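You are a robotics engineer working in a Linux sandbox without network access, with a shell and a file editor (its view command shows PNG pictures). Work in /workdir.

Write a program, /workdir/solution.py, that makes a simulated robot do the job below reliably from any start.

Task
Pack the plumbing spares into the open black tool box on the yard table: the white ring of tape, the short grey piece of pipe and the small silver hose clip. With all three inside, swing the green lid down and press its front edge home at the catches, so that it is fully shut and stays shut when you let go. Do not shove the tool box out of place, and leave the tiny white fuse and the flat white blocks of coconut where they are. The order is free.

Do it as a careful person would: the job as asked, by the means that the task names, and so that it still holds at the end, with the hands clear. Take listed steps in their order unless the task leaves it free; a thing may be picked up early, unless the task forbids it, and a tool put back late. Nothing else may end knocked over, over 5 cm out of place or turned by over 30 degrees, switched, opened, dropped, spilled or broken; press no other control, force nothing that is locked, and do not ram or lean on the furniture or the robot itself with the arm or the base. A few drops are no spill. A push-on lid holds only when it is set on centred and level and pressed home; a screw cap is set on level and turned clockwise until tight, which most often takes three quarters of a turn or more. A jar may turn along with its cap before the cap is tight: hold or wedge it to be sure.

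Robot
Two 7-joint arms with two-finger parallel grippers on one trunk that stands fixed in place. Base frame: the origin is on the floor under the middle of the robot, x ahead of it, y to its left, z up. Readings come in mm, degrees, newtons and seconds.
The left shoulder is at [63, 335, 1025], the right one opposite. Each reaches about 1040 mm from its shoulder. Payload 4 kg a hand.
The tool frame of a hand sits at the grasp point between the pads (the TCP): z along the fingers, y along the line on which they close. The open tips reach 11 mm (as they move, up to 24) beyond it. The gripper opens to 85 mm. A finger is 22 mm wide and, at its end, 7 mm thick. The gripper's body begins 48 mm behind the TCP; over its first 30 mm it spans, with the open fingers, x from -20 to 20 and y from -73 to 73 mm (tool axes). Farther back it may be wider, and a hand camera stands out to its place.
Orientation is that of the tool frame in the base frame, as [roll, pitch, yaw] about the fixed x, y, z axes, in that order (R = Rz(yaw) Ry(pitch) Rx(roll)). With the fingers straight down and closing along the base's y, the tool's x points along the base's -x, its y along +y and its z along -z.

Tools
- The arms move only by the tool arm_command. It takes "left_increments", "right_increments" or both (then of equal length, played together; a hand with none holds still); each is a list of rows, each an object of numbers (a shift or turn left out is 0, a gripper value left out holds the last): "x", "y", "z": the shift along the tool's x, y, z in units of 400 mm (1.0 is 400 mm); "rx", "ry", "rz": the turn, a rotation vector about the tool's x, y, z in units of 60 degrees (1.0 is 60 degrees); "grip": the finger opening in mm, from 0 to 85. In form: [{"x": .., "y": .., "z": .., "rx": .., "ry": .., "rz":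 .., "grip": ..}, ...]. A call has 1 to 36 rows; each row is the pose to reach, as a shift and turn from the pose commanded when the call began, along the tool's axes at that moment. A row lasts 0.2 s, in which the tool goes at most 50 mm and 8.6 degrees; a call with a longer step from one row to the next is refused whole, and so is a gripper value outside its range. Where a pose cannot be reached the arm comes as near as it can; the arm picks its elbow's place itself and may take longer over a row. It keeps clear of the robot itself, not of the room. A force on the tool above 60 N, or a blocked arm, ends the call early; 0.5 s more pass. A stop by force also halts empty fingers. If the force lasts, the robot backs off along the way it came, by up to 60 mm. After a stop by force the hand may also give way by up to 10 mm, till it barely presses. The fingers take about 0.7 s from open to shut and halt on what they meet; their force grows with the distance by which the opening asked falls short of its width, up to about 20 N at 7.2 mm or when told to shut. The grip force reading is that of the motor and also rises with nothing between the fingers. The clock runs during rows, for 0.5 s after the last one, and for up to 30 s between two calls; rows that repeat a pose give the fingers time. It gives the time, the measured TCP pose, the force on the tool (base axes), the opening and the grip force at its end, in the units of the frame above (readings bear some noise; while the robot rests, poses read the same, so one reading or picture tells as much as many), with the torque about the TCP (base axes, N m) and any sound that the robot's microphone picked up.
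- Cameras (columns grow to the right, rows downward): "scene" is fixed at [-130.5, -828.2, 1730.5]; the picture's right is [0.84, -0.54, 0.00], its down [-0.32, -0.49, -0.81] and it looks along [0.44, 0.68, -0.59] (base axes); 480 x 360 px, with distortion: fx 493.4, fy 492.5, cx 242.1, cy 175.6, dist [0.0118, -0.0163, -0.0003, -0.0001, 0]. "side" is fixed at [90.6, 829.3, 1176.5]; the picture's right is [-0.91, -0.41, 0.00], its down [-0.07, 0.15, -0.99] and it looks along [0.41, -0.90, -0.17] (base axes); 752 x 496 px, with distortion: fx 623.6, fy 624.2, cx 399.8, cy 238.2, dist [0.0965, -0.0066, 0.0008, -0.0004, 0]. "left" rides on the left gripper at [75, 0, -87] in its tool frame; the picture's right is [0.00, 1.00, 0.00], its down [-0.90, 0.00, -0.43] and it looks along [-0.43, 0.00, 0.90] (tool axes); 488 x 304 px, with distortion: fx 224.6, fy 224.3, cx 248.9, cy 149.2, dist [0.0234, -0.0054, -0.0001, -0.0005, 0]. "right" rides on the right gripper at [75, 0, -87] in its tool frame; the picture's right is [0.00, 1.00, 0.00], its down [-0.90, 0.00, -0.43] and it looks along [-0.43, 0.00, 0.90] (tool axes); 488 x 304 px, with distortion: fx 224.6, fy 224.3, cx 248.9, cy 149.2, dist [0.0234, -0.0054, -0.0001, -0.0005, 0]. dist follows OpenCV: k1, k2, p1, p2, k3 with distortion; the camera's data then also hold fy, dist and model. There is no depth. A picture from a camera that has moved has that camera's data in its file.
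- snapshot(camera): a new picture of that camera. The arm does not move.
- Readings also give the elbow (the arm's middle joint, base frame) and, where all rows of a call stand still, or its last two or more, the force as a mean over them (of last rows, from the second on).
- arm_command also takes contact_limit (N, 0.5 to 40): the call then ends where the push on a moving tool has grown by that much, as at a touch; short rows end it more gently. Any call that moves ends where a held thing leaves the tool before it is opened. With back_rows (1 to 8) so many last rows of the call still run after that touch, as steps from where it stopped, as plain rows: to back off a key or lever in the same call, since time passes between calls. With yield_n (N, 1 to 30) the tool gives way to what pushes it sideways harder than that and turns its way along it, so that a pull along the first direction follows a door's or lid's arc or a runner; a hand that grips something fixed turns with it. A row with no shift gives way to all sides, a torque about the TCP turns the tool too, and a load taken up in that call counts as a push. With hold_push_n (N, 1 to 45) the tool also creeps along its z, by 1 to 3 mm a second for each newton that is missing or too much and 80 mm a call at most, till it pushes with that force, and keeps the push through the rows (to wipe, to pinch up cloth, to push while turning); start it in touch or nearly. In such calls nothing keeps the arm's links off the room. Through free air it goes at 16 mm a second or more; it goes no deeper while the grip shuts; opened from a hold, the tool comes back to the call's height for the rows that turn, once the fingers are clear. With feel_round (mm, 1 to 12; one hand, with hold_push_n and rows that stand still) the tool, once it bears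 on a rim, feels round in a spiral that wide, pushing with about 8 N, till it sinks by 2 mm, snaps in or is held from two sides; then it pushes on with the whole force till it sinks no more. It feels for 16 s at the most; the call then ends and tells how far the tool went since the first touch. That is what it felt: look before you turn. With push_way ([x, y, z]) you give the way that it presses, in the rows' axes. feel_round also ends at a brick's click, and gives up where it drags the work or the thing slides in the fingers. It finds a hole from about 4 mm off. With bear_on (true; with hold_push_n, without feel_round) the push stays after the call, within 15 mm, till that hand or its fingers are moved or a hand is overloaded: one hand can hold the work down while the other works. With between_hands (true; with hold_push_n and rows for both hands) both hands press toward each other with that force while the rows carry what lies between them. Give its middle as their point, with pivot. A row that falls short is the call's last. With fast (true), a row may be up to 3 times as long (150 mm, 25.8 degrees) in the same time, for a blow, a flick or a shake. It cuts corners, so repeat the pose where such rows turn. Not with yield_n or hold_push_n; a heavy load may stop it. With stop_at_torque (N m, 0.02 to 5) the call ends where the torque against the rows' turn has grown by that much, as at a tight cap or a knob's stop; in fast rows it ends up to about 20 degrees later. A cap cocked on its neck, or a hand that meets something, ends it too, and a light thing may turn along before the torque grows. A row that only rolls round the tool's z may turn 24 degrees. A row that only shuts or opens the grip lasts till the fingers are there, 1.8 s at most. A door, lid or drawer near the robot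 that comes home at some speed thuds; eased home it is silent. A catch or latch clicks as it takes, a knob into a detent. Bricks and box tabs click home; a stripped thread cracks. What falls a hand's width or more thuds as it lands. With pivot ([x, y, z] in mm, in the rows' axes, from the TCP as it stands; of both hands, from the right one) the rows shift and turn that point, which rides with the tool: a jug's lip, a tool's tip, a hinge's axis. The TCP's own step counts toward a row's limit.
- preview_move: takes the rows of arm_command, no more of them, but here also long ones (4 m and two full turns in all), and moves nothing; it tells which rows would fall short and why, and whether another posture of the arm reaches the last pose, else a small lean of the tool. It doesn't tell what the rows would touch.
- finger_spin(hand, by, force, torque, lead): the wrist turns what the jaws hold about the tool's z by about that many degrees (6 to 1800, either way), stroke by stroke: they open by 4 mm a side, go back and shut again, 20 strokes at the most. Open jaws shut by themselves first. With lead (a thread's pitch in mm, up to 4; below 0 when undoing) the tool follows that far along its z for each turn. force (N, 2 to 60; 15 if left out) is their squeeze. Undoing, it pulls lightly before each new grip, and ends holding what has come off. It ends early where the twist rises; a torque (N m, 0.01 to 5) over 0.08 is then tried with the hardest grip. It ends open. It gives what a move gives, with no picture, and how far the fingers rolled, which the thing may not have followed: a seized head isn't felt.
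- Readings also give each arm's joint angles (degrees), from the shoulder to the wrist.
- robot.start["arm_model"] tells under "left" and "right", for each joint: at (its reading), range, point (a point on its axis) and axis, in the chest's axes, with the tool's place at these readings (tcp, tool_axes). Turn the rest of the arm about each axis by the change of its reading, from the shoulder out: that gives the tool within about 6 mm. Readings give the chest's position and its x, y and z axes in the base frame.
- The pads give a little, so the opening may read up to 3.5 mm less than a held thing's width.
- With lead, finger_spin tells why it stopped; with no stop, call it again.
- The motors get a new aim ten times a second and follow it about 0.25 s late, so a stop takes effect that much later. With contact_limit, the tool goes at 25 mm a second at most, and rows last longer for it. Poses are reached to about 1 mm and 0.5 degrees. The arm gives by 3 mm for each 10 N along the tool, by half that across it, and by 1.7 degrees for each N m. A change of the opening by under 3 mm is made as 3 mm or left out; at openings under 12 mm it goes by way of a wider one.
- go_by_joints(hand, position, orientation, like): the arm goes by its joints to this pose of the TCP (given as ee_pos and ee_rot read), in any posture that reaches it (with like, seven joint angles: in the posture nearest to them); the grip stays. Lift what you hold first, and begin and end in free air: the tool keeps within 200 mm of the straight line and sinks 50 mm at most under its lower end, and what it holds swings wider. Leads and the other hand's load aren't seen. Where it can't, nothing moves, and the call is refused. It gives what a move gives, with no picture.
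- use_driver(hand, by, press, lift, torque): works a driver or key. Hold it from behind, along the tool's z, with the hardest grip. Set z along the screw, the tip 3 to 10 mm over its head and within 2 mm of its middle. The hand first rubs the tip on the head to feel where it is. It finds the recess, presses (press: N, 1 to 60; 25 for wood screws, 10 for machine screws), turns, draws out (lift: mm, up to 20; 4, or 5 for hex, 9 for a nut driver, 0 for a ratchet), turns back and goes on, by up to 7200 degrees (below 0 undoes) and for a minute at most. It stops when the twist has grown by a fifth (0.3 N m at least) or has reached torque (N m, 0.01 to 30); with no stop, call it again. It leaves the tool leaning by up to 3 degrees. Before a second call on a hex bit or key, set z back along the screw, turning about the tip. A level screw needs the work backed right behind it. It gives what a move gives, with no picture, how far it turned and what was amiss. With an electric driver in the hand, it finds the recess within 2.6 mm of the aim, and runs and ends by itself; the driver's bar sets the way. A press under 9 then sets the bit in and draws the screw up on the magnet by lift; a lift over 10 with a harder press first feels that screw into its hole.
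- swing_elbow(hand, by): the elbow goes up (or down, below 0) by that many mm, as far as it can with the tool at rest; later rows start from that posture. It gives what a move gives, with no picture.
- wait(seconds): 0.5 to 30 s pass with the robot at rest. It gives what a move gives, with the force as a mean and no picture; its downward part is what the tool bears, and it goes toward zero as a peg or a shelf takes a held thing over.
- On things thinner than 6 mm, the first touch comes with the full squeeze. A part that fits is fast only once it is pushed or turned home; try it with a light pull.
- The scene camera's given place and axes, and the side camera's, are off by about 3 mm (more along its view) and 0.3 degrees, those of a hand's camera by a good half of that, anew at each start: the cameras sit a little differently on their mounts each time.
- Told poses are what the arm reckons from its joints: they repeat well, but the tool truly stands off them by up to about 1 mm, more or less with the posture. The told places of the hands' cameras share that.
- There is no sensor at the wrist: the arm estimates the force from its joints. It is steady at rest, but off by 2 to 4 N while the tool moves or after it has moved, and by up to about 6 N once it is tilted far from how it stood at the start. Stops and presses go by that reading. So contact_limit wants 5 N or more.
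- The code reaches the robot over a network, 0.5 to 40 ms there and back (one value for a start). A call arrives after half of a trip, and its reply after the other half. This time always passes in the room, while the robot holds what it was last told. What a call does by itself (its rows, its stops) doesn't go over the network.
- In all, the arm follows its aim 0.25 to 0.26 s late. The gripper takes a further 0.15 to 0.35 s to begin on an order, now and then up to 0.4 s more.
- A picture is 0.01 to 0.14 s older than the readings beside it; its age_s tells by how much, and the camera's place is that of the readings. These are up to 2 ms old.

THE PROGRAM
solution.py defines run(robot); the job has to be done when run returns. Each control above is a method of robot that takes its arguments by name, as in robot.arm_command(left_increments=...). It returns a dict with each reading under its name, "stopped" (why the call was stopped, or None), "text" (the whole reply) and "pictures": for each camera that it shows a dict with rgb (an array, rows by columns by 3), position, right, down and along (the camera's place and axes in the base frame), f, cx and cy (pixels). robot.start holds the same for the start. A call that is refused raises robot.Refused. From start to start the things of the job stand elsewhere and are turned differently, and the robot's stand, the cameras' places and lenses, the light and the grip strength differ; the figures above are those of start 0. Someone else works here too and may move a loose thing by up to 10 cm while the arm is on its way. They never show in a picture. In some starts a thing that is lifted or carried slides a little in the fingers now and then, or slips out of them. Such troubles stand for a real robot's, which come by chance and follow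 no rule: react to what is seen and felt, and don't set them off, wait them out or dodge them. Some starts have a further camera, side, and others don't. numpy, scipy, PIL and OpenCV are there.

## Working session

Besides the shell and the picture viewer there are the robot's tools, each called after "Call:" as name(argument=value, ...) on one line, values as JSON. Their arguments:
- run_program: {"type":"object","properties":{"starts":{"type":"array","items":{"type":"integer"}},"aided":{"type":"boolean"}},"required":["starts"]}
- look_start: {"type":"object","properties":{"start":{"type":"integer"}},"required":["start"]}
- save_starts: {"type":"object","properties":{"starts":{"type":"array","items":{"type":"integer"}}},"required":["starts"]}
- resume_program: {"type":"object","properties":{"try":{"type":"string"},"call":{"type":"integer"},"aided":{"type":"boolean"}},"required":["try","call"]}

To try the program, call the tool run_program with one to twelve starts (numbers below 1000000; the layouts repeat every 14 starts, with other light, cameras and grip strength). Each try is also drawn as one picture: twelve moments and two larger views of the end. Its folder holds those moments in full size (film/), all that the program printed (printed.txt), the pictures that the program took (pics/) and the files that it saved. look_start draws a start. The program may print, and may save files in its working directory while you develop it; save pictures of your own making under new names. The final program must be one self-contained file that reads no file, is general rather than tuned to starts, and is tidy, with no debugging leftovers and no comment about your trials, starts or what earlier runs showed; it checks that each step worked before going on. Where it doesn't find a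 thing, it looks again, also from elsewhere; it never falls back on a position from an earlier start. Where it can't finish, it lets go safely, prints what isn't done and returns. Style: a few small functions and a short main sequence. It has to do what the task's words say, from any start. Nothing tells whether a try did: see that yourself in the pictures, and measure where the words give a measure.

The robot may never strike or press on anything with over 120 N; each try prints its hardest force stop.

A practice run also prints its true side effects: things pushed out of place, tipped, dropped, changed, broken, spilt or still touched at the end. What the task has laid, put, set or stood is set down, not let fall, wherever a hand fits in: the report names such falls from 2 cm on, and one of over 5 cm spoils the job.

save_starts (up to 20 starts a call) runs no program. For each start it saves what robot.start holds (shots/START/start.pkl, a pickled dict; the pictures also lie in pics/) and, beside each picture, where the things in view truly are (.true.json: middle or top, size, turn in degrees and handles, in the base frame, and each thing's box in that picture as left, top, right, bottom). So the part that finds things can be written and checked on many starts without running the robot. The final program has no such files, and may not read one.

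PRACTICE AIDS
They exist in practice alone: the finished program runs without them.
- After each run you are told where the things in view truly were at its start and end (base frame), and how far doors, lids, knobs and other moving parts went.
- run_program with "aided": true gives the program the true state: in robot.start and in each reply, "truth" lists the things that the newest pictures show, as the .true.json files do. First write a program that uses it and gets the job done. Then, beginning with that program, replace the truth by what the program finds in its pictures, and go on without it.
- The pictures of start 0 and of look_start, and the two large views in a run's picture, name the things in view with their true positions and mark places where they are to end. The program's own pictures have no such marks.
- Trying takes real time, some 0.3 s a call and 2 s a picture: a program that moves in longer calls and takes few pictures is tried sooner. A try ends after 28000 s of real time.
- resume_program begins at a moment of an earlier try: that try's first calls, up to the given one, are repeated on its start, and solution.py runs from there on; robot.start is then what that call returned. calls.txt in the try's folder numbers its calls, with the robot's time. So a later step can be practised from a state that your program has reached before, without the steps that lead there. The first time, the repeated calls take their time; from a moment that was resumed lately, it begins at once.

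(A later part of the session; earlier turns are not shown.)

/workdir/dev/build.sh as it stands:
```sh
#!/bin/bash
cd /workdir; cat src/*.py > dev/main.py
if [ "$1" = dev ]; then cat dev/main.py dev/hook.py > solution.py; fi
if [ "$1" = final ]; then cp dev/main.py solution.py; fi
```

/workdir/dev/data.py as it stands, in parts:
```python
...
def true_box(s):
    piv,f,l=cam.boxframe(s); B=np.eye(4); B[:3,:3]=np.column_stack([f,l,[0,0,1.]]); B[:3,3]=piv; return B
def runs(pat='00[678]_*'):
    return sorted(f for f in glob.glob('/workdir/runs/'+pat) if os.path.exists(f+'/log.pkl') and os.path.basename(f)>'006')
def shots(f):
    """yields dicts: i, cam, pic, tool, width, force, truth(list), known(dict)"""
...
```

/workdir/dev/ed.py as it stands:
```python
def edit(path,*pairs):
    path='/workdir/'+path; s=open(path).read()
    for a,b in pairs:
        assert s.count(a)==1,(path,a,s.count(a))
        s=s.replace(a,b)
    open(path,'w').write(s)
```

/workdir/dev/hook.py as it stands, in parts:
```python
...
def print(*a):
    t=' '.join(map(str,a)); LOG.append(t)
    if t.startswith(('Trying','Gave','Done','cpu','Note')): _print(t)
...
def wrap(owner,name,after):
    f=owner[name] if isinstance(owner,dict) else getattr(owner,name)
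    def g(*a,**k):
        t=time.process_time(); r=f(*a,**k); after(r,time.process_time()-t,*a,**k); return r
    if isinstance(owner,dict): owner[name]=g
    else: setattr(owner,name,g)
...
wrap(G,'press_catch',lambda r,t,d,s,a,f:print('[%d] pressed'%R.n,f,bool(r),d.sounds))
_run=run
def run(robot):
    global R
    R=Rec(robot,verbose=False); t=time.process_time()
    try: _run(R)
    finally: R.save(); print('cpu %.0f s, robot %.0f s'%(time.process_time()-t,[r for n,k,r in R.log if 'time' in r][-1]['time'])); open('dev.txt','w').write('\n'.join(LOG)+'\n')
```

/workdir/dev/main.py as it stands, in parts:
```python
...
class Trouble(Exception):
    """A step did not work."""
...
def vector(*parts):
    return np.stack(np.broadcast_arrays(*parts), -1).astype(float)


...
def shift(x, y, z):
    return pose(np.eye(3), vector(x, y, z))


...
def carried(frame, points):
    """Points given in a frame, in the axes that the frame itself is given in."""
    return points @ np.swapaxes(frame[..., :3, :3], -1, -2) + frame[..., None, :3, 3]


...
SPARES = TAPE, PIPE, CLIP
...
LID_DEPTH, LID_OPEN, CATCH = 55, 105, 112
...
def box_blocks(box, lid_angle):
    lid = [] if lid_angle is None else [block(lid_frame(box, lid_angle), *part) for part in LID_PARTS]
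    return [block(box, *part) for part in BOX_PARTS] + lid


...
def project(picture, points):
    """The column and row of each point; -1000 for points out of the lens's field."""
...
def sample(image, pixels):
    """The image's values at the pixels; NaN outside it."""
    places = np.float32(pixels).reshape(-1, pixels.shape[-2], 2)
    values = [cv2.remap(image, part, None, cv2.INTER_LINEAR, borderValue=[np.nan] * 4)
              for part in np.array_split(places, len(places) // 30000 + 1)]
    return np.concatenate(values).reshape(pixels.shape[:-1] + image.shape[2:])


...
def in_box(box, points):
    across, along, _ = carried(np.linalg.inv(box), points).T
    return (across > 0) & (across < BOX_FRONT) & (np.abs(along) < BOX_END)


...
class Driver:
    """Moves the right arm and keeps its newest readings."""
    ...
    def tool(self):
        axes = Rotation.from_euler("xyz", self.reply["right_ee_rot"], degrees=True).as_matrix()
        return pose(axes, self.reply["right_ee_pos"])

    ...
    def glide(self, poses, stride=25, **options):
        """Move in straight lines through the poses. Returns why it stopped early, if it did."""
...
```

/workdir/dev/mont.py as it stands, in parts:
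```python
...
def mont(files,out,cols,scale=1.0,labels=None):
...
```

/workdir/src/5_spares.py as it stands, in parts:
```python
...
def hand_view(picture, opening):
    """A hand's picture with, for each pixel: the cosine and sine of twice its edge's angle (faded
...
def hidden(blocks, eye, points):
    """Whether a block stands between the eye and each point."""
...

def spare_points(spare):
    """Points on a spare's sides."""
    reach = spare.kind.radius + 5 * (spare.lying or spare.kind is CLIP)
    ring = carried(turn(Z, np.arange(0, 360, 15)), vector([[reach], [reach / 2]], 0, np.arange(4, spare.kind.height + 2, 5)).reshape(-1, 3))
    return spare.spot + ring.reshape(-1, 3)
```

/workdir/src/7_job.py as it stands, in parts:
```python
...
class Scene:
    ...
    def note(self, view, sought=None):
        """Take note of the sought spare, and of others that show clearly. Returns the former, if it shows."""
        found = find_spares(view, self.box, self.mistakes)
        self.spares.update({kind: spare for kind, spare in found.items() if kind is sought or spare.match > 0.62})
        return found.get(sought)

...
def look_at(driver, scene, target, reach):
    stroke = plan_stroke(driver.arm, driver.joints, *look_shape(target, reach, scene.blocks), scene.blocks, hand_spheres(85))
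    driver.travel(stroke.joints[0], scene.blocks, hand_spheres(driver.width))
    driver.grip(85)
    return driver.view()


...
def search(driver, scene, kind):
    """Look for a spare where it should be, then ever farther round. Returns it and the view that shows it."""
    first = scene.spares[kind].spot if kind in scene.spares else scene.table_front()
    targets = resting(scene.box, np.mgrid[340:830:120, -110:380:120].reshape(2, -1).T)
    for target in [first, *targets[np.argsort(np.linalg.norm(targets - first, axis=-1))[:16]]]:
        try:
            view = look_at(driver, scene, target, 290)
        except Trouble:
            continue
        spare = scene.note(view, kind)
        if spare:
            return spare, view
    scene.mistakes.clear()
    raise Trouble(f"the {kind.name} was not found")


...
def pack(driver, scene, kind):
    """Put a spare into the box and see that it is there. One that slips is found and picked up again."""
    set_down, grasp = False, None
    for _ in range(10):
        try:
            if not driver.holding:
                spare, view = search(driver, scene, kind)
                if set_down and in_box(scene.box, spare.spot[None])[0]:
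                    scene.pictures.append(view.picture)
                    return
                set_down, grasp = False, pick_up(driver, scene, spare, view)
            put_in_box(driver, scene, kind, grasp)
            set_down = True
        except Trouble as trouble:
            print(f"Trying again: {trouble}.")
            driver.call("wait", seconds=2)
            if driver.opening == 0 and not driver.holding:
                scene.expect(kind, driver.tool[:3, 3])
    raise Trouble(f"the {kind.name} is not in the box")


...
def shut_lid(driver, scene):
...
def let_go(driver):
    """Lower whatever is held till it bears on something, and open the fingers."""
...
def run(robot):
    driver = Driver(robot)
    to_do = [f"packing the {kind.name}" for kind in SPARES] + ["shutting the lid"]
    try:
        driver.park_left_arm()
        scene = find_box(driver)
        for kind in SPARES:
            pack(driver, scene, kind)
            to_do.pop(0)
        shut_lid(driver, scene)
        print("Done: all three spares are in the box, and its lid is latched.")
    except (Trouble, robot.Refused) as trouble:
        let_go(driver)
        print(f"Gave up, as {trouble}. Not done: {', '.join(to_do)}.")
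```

Call:
run_program(starts=[204,208])

```text
start 204: the program ran to its end; ended at 288 s after 145 calls; force stops 0; side effects: none; picture: runs/014_start204/film.png
truly, at the start (base frame, mm): tape roll middle [408.0, -61.0, 726.0], turned 47.0 degrees; tool box middle [794.0, 5.0, 781.0], turned 100.0 degrees; pipe socket middle [594.0, -130.0, 735.0], turned 152.0 degrees; hose clip middle [412.0, -164.0, 724.0], turned 92.0 degrees; tool box lid middle [622.0, -25.0, 937.0], turned to 105.0 degrees (shut 0.0, open 105.0)
truly, at the end (base frame, mm): tape roll middle [796.0, -30.0, 730.0], turned -96.0 degrees; tool box middle [795.0, 5.0, 781.0], turned 100.0 degrees; pipe socket middle [840.0, -54.0, 739.0], turned 70.0 degrees; hose clip middle [795.0, -81.0, 728.0], turned 52.0 degrees; tool box lid middle [796.0, 5.0, 887.0], turned to -0.0 degrees (shut 0.0, open 105.0); coconut piece middle [561.0, 150.0, 728.0], turned -173.0 degrees; coconut piece middle [561.0, 80.0, 728.0], turned -164.0 degrees; coconut bowl middle [638.0, 400.0, 768.0], turned 180.0 degrees
truly, parts that move: tool box lid turns from 0 (shut) to 105 (open) degrees: 105 at the start, -0 to 105 on the way, -0 at the end
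Done: all three spares are in the box, and its lid is latched.

start 208: the program ran to its end; ended at 271 s after 153 calls; force stops 0; side effects: none; picture: runs/014_start208/film.png
truly, at the start (base frame, mm): tape roll middle [357.0, 164.0, 726.0], turned 40.0 degrees; tool box middle [684.0, 143.0, 781.0], turned -90.0 degrees; pipe socket middle [476.0, -3.0, 735.0], turned -156.0 degrees; hose clip middle [468.0, 130.0, 724.0], turned -52.0 degrees; tool box lid middle [859.0, 142.0, 937.0], turned to 105.0 degrees (shut 0.0, open 105.0); grating roller middle [605.0, 500.0, 905.0], turned to 0.0 degrees (shut 0.0, open 360.0); coconut piece middle [400.0, 238.0, 728.0], turned 167.0 degrees; coconut piece middle [480.0, 238.0, 728.0], turned -164.0 degrees; coconut piece middle [400.0, 308.0, 728.0], turned -167.0 degrees
truly, at the end (base frame, mm): tape roll middle [680.0, 157.0, 730.0], turned -20.0 degrees; tool box middle [681.0, 142.0, 781.0], turned -91.0 degrees; pipe socket middle [695.0, 223.0, 739.0], turned 74.0 degrees; hose clip middle [676.0, 104.0, 728.0], turned -107.0 degrees; tool box lid middle [680.0, 142.0, 887.0], turned to -0.0 degrees (shut 0.0, open 105.0); grating roller middle [605.0, 500.0, 905.0], turned to 0.0 degrees (shut 0.0, open 360.0); coconut piece middle [480.0, 238.0, 728.0], turned -164.0 degrees; coconut piece middle [480.0, 308.0, 728.0], turned -173.0 degrees; coconut piece middle [400.0, 238.0, 728.0], turned 167.0 degrees; coconut piece middle [400.0, 308.0, 728.0], turned -167.0 degrees; coconut bowl middle [588.0, 500.0, 768.0], turned 180.0 degrees; cartridge fuse middle [370.0, 408.0, 725.0], turned 180.0 degrees; grater switch middle [531.0, 645.0, 806.0], turned to -0.0 degrees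 (shut 0.0, open 50.0)
truly, parts that move: tool box lid turns from 0 (shut) to 105 (open) degrees: 105 at the start, -0 to 105 on the way, -0 at the end; grating roller turns from 0 (shut) to 360 (open) degrees: 0 at the start, 0 to 0 on the way, 0 at the end; grater switch turns from 0 (shut) to 50 (open) degrees: -0 at the start, -0 to -0 on the way, -0 at the end
Trying again: the tape is no longer under the fingers.
Done: all three spares are in the box, and its lid is latched.
```

View /workdir/runs/014_start208/film.png

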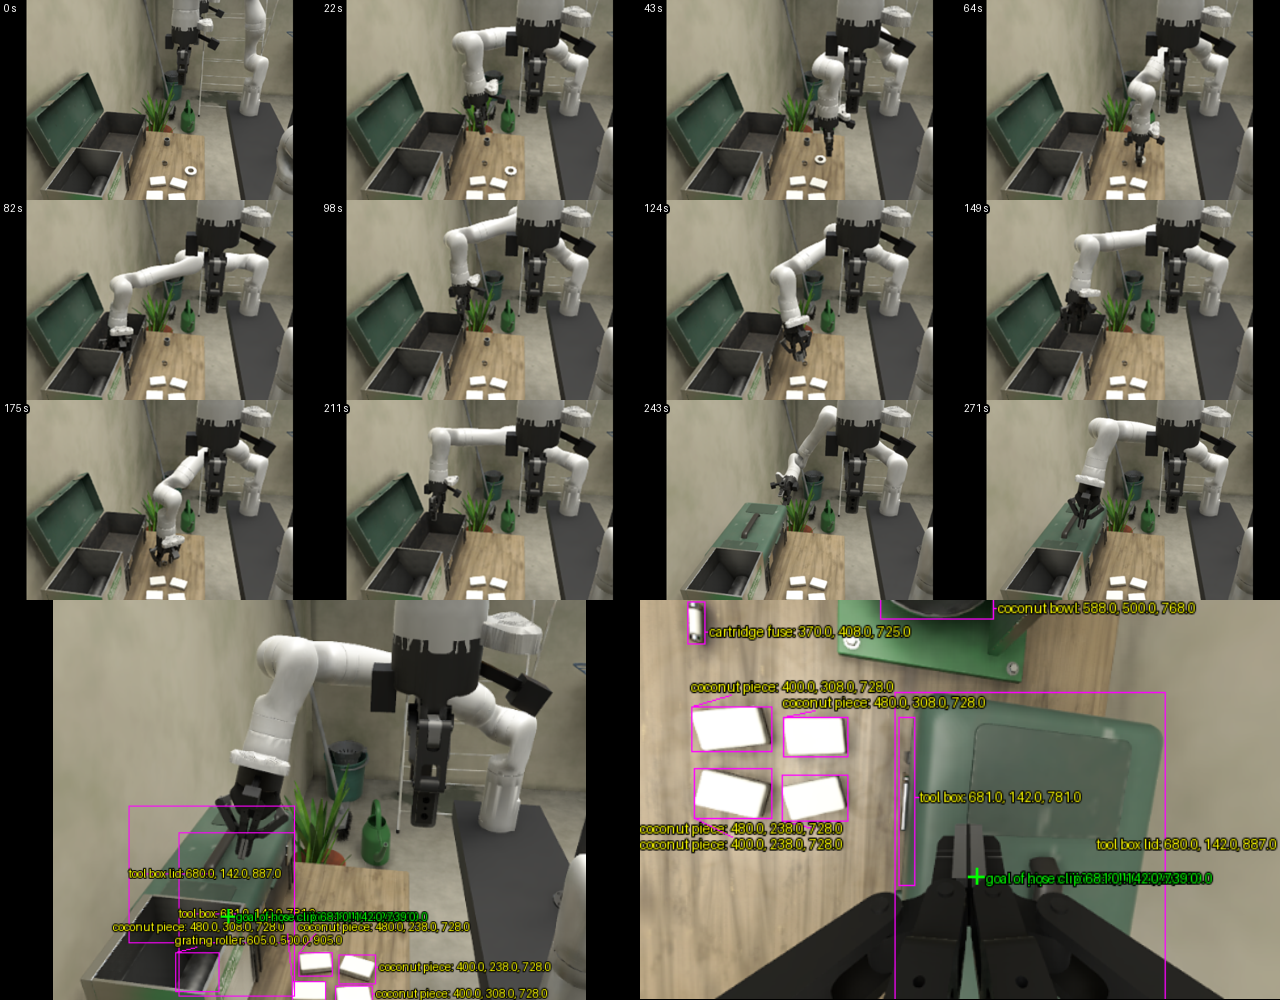

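```bash
cd /workdir/dev; python - <<'E'
from ed import edit
edit('src/7_job.py',
('''    for target in [first, *targets[np.argsort(np.linalg.norm(targets - first, axis=-1))[:16]]]:
        try:
            view = look_at(driver, scene, target, 290)
        except Trouble:
            continue
        spare = scene.note(view, kind)
        if spare:
            return spare, view
    scene.mistakes.clear()
    raise''','''    for reach in (290, 230):
        for target in [first, *targets[np.argsort(np.linalg.norm(targets - first, axis=-1))]]:
            try:
                view = look_at(driver, scene, target, reach)
            except Trouble:
                continue
            spare = scene.note(view, kind)
            if spare:
                return spare, view
        scene.mistakes.clear()
    raise'''),
('''    for _ in range(10):
        try:
            if not driver.holding:
                spare, view = search(driver, scene, kind)
                if set_down and in_box(scene.box, spare.spot[None])[0]:
                    scene.pictures.append(view.picture)
                    return
                set_down, grasp''','''    for _ in range(12):
        if not driver.holding:
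            spare, view = search(driver, scene, kind)
            if set_down and in_box(scene.box, spare.spot[None])[0]:
                scene.pictures.append(view.picture)
                return
        try:
            if not driver.holding:
                set_down, grasp'''),
('''    raise Trouble(f"the {kind.name} is not in the box")
''','''    if driver.holding or not in_box(scene.box, search(driver, scene, kind)[0].spot[None])[0]:
        raise Trouble(f"the {kind.name} could not be brought into the box")
    print(f"Note: the {kind.name} is in the box, but it may have fallen there.")
'''),
('''        for kind in SPARES:
            pack(driver, scene, kind)
            to_do.pop(0)
        shut_lid(driver, scene)
''','''        for kind in SPARES:
            try:
                pack(driver, scene, kind)
                to_do.remove(f"packing the {kind.name}")
            except Trouble as trouble:
                let_go(driver)
                print(f"Going on, though {trouble}.")
        if len(to_do) > 1:
            raise Trouble("not all spares are in the box")
        shut_lid(driver, scene)
        driver.glide([shift(-40, 0, 60) @ driver.tool])
'''))
edit('dev/hook.py',("'Note')","'Note','Going','DROP')"),("_run=run\n","""INJECT=int(open('/workdir/dev/inject').read()); IR=None; left={}; fuse=[None]; cur=[None]
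_call=Driver.call
def call(self,name,**a):
    r=_call(self,name,**a)
    if fuse[0] is not None and self.holding and name!='wait' and not r:
        fuse[0]-=1
        if fuse[0]<0 and self.tool[2,3]>790:
            fuse[0]=None; left[cur[0]]-=1
            _call(self,'arm_command',right_increments=[{'grip':min(85.,self.width+25)}]); _call(self,'arm_command',right_increments=[{'grip':0.}])
            print('DROP',cur[0].name,self.tool[:3,3]); return 'the held thing left the tool'
    return r
Driver.call=call
def armed(r,t,d,s,spare,v):
    cur[0]=spare.kind; fuse[0]=int(IR.integers(0,6)) if left.setdefault(spare.kind,INJECT)>0 else None
wrap(G,'pick_up',armed)
_run=run
"""),("    global R\n","    global R,IR\n    IR=np.random.default_rng(int(robot.start['right_ee_pos'][2]*10+robot.start['pictures']['scene']['f']*100))\n"))
E
echo 2 > inject; cd ..; bash dev/build.sh dev; python -c "import solution"
```

```text
(no output)
```

Call:
run_program(starts=[40,41,42,43], aided=true)

```text
start 40: the program ran to its end; ended at 1238 s after 822 calls; force stops 0; side effects: none; picture: runs/015_start40/film.png
truly, at the start (base frame, mm): tape roll middle [357.0, 164.0, 726.0], turned 40.0 degrees; tool box middle [684.0, 143.0, 781.0], turned -90.0 degrees; pipe socket middle [476.0, -3.0, 735.0], turned -156.0 degrees; hose clip middle [468.0, 130.0, 724.0], turned -52.0 degrees; tool box lid middle [859.0, 142.0, 937.0], turned to 105.0 degrees (shut 0.0, open 105.0); coconut piece middle [400.0, 238.0, 728.0], turned 167.0 degrees; coconut piece middle [480.0, 238.0, 728.0], turned -164.0 degrees; coconut piece middle [400.0, 308.0, 728.0], turned -167.0 degrees
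truly, at the end (base frame, mm): tape roll middle [675.0, 168.0, 730.0], turned -113.0 degrees; tool box middle [684.0, 143.0, 781.0], turned -90.0 degrees; pipe socket middle [458.0, 271.0, 740.0], turned -51.0 degrees; hose clip middle [695.0, 114.0, 728.0], turned -89.0 degrees; tool box lid middle [859.0, 142.0, 937.0], turned to 105.0 degrees (shut 0.0, open 105.0); coconut piece middle [481.0, 240.0, 728.0], turned -163.0 degrees; coconut piece middle [480.0, 311.0, 728.0], turned -177.0 degrees; coconut piece middle [400.0, 238.0, 728.0], turned 167.0 degrees; coconut piece middle [400.0, 308.0, 728.0], turned -167.0 degrees
truly, parts that move: tool box lid turns from 0 (shut) to 105 (open) degrees: 105 at the start, 105 to 105 on the way, 105 at the end; grater switch turns from 0 (shut) to 50 (open) degrees: -0 at the start, -0 to -0 on the way, -0 at the end
DROP tape [442.3 173.  806.8]
Trying again: the arm was stopped on its way: the held thing left the tool.
Trying again: the fingers did not reach the ground beside the tape.
Trying again: the fingers did not reach the ground beside the tape.
DROP tape [660.1 119.1 927. ]
Trying again: the arm was stopped on its way: the held thing left the tool.
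Trying again: the arm was stopped on its way: stopped (right hand): the held thing left the tool; the commanded pose is now the measured one.
DROP pipe [495.2 201.6 869.7]
Trying again: the arm was stopped on its way: the held thing left the tool.
Trying again: the pipe is not where it seemed to be.
Trying again: the pipe is not where it seemed to be.
Going on, though the pipe was not found.
Trying again: the arm was stopped on its way: stopped (right hand): the held thing left the tool; the commanded pose is now the measured one.
DROP hose clip [478.4 145.4 851. ]
Trying again: the arm was stopped on its way: the held thing left the tool.
Trying again: the arm was stopped on its way: stopped (right hand): the held thing left the tool; the commanded pose is now the measured one.
Gave up, as not all spares are in the box. Not done: packing the pipe, shutting the lid.
cpu 253 s, robot 1238 s

start 41: the program ran to its end; ended at 471 s after 276 calls; force stops 0; side effects: none; picture: runs/015_start41/film.png
truly, at the start (base frame, mm): tape roll middle [409.0, -66.0, 726.0], turned 26.0 degrees; tool box middle [670.0, 193.0, 781.0], turned -90.0 degrees; pipe socket middle [505.0, 137.0, 735.0], turned 21.0 degrees; hose clip middle [454.0, 143.0, 724.0], turned -117.0 degrees; tool box lid middle [845.0, 193.0, 937.0], turned to 105.0 degrees (shut 0.0, open 105.0)
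truly, at the end (base frame, mm): tape roll middle [732.0, 200.0, 730.0], turned -153.0 degrees; tool box middle [669.0, 192.0, 781.0], turned -90.0 degrees; pipe socket middle [664.0, 187.0, 737.0], turned 117.0 degrees; hose clip middle [718.0, 135.0, 728.0], turned -178.0 degrees; tool box lid middle [668.0, 192.0, 887.0], turned to -0.0 degrees (shut 0.0, open 105.0); grating roller middle [605.0, 500.0, 905.0], turned to 0.0 degrees (shut 0.0, open 360.0); coconut piece middle [480.0, 313.0, 728.0], turned -173.0 degrees; coconut piece middle [475.0, 248.0, 728.0], turned -157.0 degrees; coconut piece middle [400.0, 313.0, 728.0], turned -167.0 degrees; coconut piece middle [395.0, 245.0, 728.0], turned 163.0 degrees; coconut bowl middle [588.0, 500.0, 768.0], turned 180.0 degrees; cartridge fuse middle [370.0, 413.0, 725.0], turned 180.0 degrees; grater switch middle [531.0, 645.0, 806.0], turned to -0.0 degrees (shut 0.0, open 50.0)
truly, parts that move: tool box lid turns from 0 (shut) to 105 (open) degrees: 105 at the start, -0 to 105 on the way, -0 at the end; grating roller turns from 0 (shut) to 360 (open) degrees: 0 at the start, 0 to 0 on the way, 0 at the end; grater switch turns from 0 (shut) to 50 (open) degrees: -0 at the start, -0 to -0 on the way, -0 at the end
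DROP tape [403.9 211.1 826.8]
Trying again: the arm was stopped on its way: the held thing left the tool.
Trying again: the tape is no longer under the fingers.
DROP tape [528.6 216.1 893.6]
Trying again: the arm was stopped on its way: the held thing left the tool.
DROP pipe [509.4 213.3 866.8]
Trying again: the arm was stopped on its way: the held thing left the tool.
DROP pipe [659.9 111.7 926.3]
Trying again: the arm was stopped on its way: the held thing left the tool.
DROP hose clip [490.8 234.9 871. ]
Trying again: the arm was stopped on its way: the held thing left the tool.
Done: all three spares are in the box, and its lid is latched.
cpu 54 s, robot 471 s

start 42: the program ran to its end; ended at 1093 s after 616 calls; force stops 0; side effects: none; picture: runs/015_start42/film.png
truly, at the start (base frame, mm): tape roll middle [324.0, -81.0, 726.0], turned -134.0 degrees; tool box middle [670.0, 20.0, 781.0], turned 91.0 degrees; pipe socket middle [456.0, 35.0, 735.0], turned -138.0 degrees; hose clip middle [459.0, -18.0, 724.0], turned -2.0 degrees; tool box lid middle [496.0, 17.0, 937.0], turned to 105.0 degrees (shut 0.0, open 105.0); coconut piece middle [400.0, 100.0, 728.0], turned 167.0 degrees; coconut piece middle [400.0, 170.0, 728.0], turned -167.0 degrees
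truly, at the end (base frame, mm): tape roll middle [683.0, 31.0, 730.0], turned 168.0 degrees; tool box middle [670.0, 19.0, 781.0], turned 91.0 degrees; pipe socket middle [107.0, 160.0, 61.0], turned 164.0 degrees; hose clip middle [635.0, 71.0, 728.0], turned 130.0 degrees; tool box lid middle [496.0, 17.0, 937.0], turned to 105.0 degrees (shut 0.0, open 105.0); coconut piece middle [480.0, 100.0, 728.0], turned -164.0 degrees; coconut piece middle [480.0, 170.0, 728.0], turned -173.0 degrees; coconut piece middle [400.0, 100.0, 728.0], turned 167.0 degrees; coconut piece middle [400.0, 170.0, 728.0], turned -167.0 degrees; cartridge fuse middle [370.0, 270.0, 725.0], turned 180.0 degrees; coconut bowl middle [588.0, 450.0, 768.0], turned 180.0 degrees
truly, parts that move: tool box lid turns from 0 (shut) to 105 (open) degrees: 105 at the start, 105 to 105 on the way, 105 at the end; grater switch turns from 0 (shut) to 50 (open) degrees: -0 at the start, -0 to -0 on the way, -0 at the end
DROP tape [391.8  32.4 842.1]
Trying again: the pipe did not get down into the box.
DROP pipe [ 339.2   35.8 1052.6]
Trying again: the arm was stopped on its way: the held thing left the tool.
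Trying again: the pipe is not where it seemed to be.
Going on, though the pipe was not found.
DROP hose clip [687.9 -18.9 927.4]
Trying again: the arm was stopped on its way: the held thing left the tool.
Trying again: the hose clip is no longer under the fingers.
Gave up, as not all spares are in the box. Not done: packing the pipe, shutting the lid.
cpu 217 s, robot 1093 s

start 43: the program ran to its end; ended at 919 s after 482 calls; force stops 0; side effects: hose clip was dropped, not set down; hose clip was let fall 9 cm into its place; picture: runs/015_start43/film.png
truly, at the start (base frame, mm): tape roll middle [461.0, -158.0, 726.0], turned -93.0 degrees; tool box middle [688.0, 30.0, 781.0], turned -90.0 degrees; pipe socket middle [553.0, -78.0, 735.0], turned -21.0 degrees; hose clip middle [389.0, -46.0, 724.0], turned 21.0 degrees; tool box lid middle [862.0, 30.0, 937.0], turned to 105.0 degrees (shut 0.0, open 105.0); coconut piece middle [418.0, 150.0, 728.0], turned -167.0 degrees
truly, at the end (base frame, mm): tape roll middle [672.0, 60.0, 730.0], turned -165.0 degrees; tool box middle [688.0, 30.0, 781.0], turned -90.0 degrees; pipe socket middle [733.0, 42.0, 737.0], turned -90.0 degrees; hose clip middle [395.0, 93.0, 740.0], turned 127.0 degrees; tool box lid middle [863.0, 30.0, 937.0], turned to 105.0 degrees (shut 0.0, open 105.0); coconut piece middle [418.0, 80.0, 728.0], turned 167.0 degrees; coconut piece middle [498.0, 80.0, 728.0], turned -164.0 degrees; coconut piece middle [418.0, 150.0, 728.0], turned -167.0 degrees; coconut piece middle [498.0, 150.0, 728.0], turned -173.0 degrees; cartridge fuse middle [388.0, 250.0, 725.0], turned 180.0 degrees; grating roller middle [655.0, 400.0, 905.0], turned to 0.0 degrees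 (shut 0.0, open 360.0); coconut bowl middle [638.0, 400.0, 768.0], turned 180.0 degrees
truly, parts that move: tool box lid turns from 0 (shut) to 105 (open) degrees: 105 at the start, 105 to 105 on the way, 105 at the end; grater switch turns from 0 (shut) to 50 (open) degrees: -0 at the start, -0 to -0 on the way, -0 at the end; grating roller turns from 0 (shut) to 360 (open) degrees: 0 at the start, 0 to 0 on the way, 0 at the end
DROP tape [674.9  27.5 924.1]
Trying again: the arm was stopped on its way: the held thing left the tool.
DROP tape [661.8  36.7 885.7]
Trying again: the arm was stopped on its way: the held thing left the tool.
DROP pipe [556.9  65.3 884.3]
Trying again: the arm was stopped on its way: the held thing left the tool.
DROP pipe [436.6  42.1 834.6]
Trying again: the arm was stopped on its way: the held thing left the tool.
DROP hose clip [440.   77.9 854.9]
Trying again: the arm was stopped on its way: the held thing left the tool.
Trying again: the fingers did not reach the ground beside the hose clip.
Trying again: the hose clip is not where it seemed to be.
Trying again: the hose clip is not where it seemed to be.
Trying again: the hose clip is not where it seemed to be.
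Trying again: the hose clip is not where it seemed to be.
Trying again: the fingers did not reach the ground beside the hose clip.
Trying again: the hose clip is not where it seemed to be.
Trying again: the hose clip is not where it seemed to be.
Trying again: the hose clip is not where it seemed to be.
Trying again: the fingers did not reach the ground beside the hose clip.
Trying again: the hose clip is not where it seemed to be.
Going on, though the hose clip could not be brought into the box.
Gave up, as not all spares are in the box. Not done: packing the hose clip, shutting the lid.
cpu 284 s, robot 919 s
```

```bash
cd /workdir/dev; python - <<'E'
from ed import edit
edit('src/5_spares.py',('''def spare_points''','''def hazard_map(views, box, clear_spot):
    """For each 10 mm of x and y: how much of the ground round there is not bare wood, as it is round the clear spot."""
    cells = vector(np.arange(0, 1000, 10), np.arange(-500, 500, 10)[:, None], clear_spot[2]).reshape(-1, 3)
    near, votes = np.linalg.norm(cells - clear_spot, axis=-1) < 110, 0
    for picture, field in views:
        blueness = sample(field, project(picture, cells[None]))[0, :, 3]
        blueness[hidden(box_blocks(box, LID_OPEN), np.array(picture["position"]), cells)] = np.nan
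        blueness = np.ma.masked_invalid(blueness)
        votes += np.sign(blueness - np.ma.median(blueness[near]) - 0.07).filled(0)
    unlike_wood = cv2.morphologyEx(np.float32(votes > 0).reshape(100, 100), cv2.MORPH_OPEN, np.ones((3, 3)))
    return unlike_wood


def spare_points'''))
E
bash build.sh; cat > t_haz.py <<'E'
from t_sp import *
ims=[];lab=[]
for f in runs('01[2345]*')[:24]:
    S=[x for x in shots(f) if x['cam'] in('left','right')]; box=true_box(S[0]['s']%14)
    V=[hand_view(x['pic'],85) for x in S[:4]]; near=carried(box,vector([0,206],0,0))[:,0].min()
    m=hazard_map(V,box,vector(near-140,carried(box,vector([106],0,0))[0,1],720))
    im=cv2.cvtColor(np.uint8(200-m*150),cv2.COLOR_GRAY2BGR); im=cv2.resize(im,None,fx=2,fy=2,interpolation=cv2.INTER_NEAREST)
    cv2.polylines(im,[np.int32((carried(box,vector([0,206,206,0],[-200,-200,200,200],0))[:,:2]+(0,500))/5)],True,(0,0,255))
    ims.append(im); lab.append(f.split('start')[1])
mont(ims,'/workdir/view/a.png',8,0.9,lab)
E
python t_haz.py
```

```text
(no output)
```

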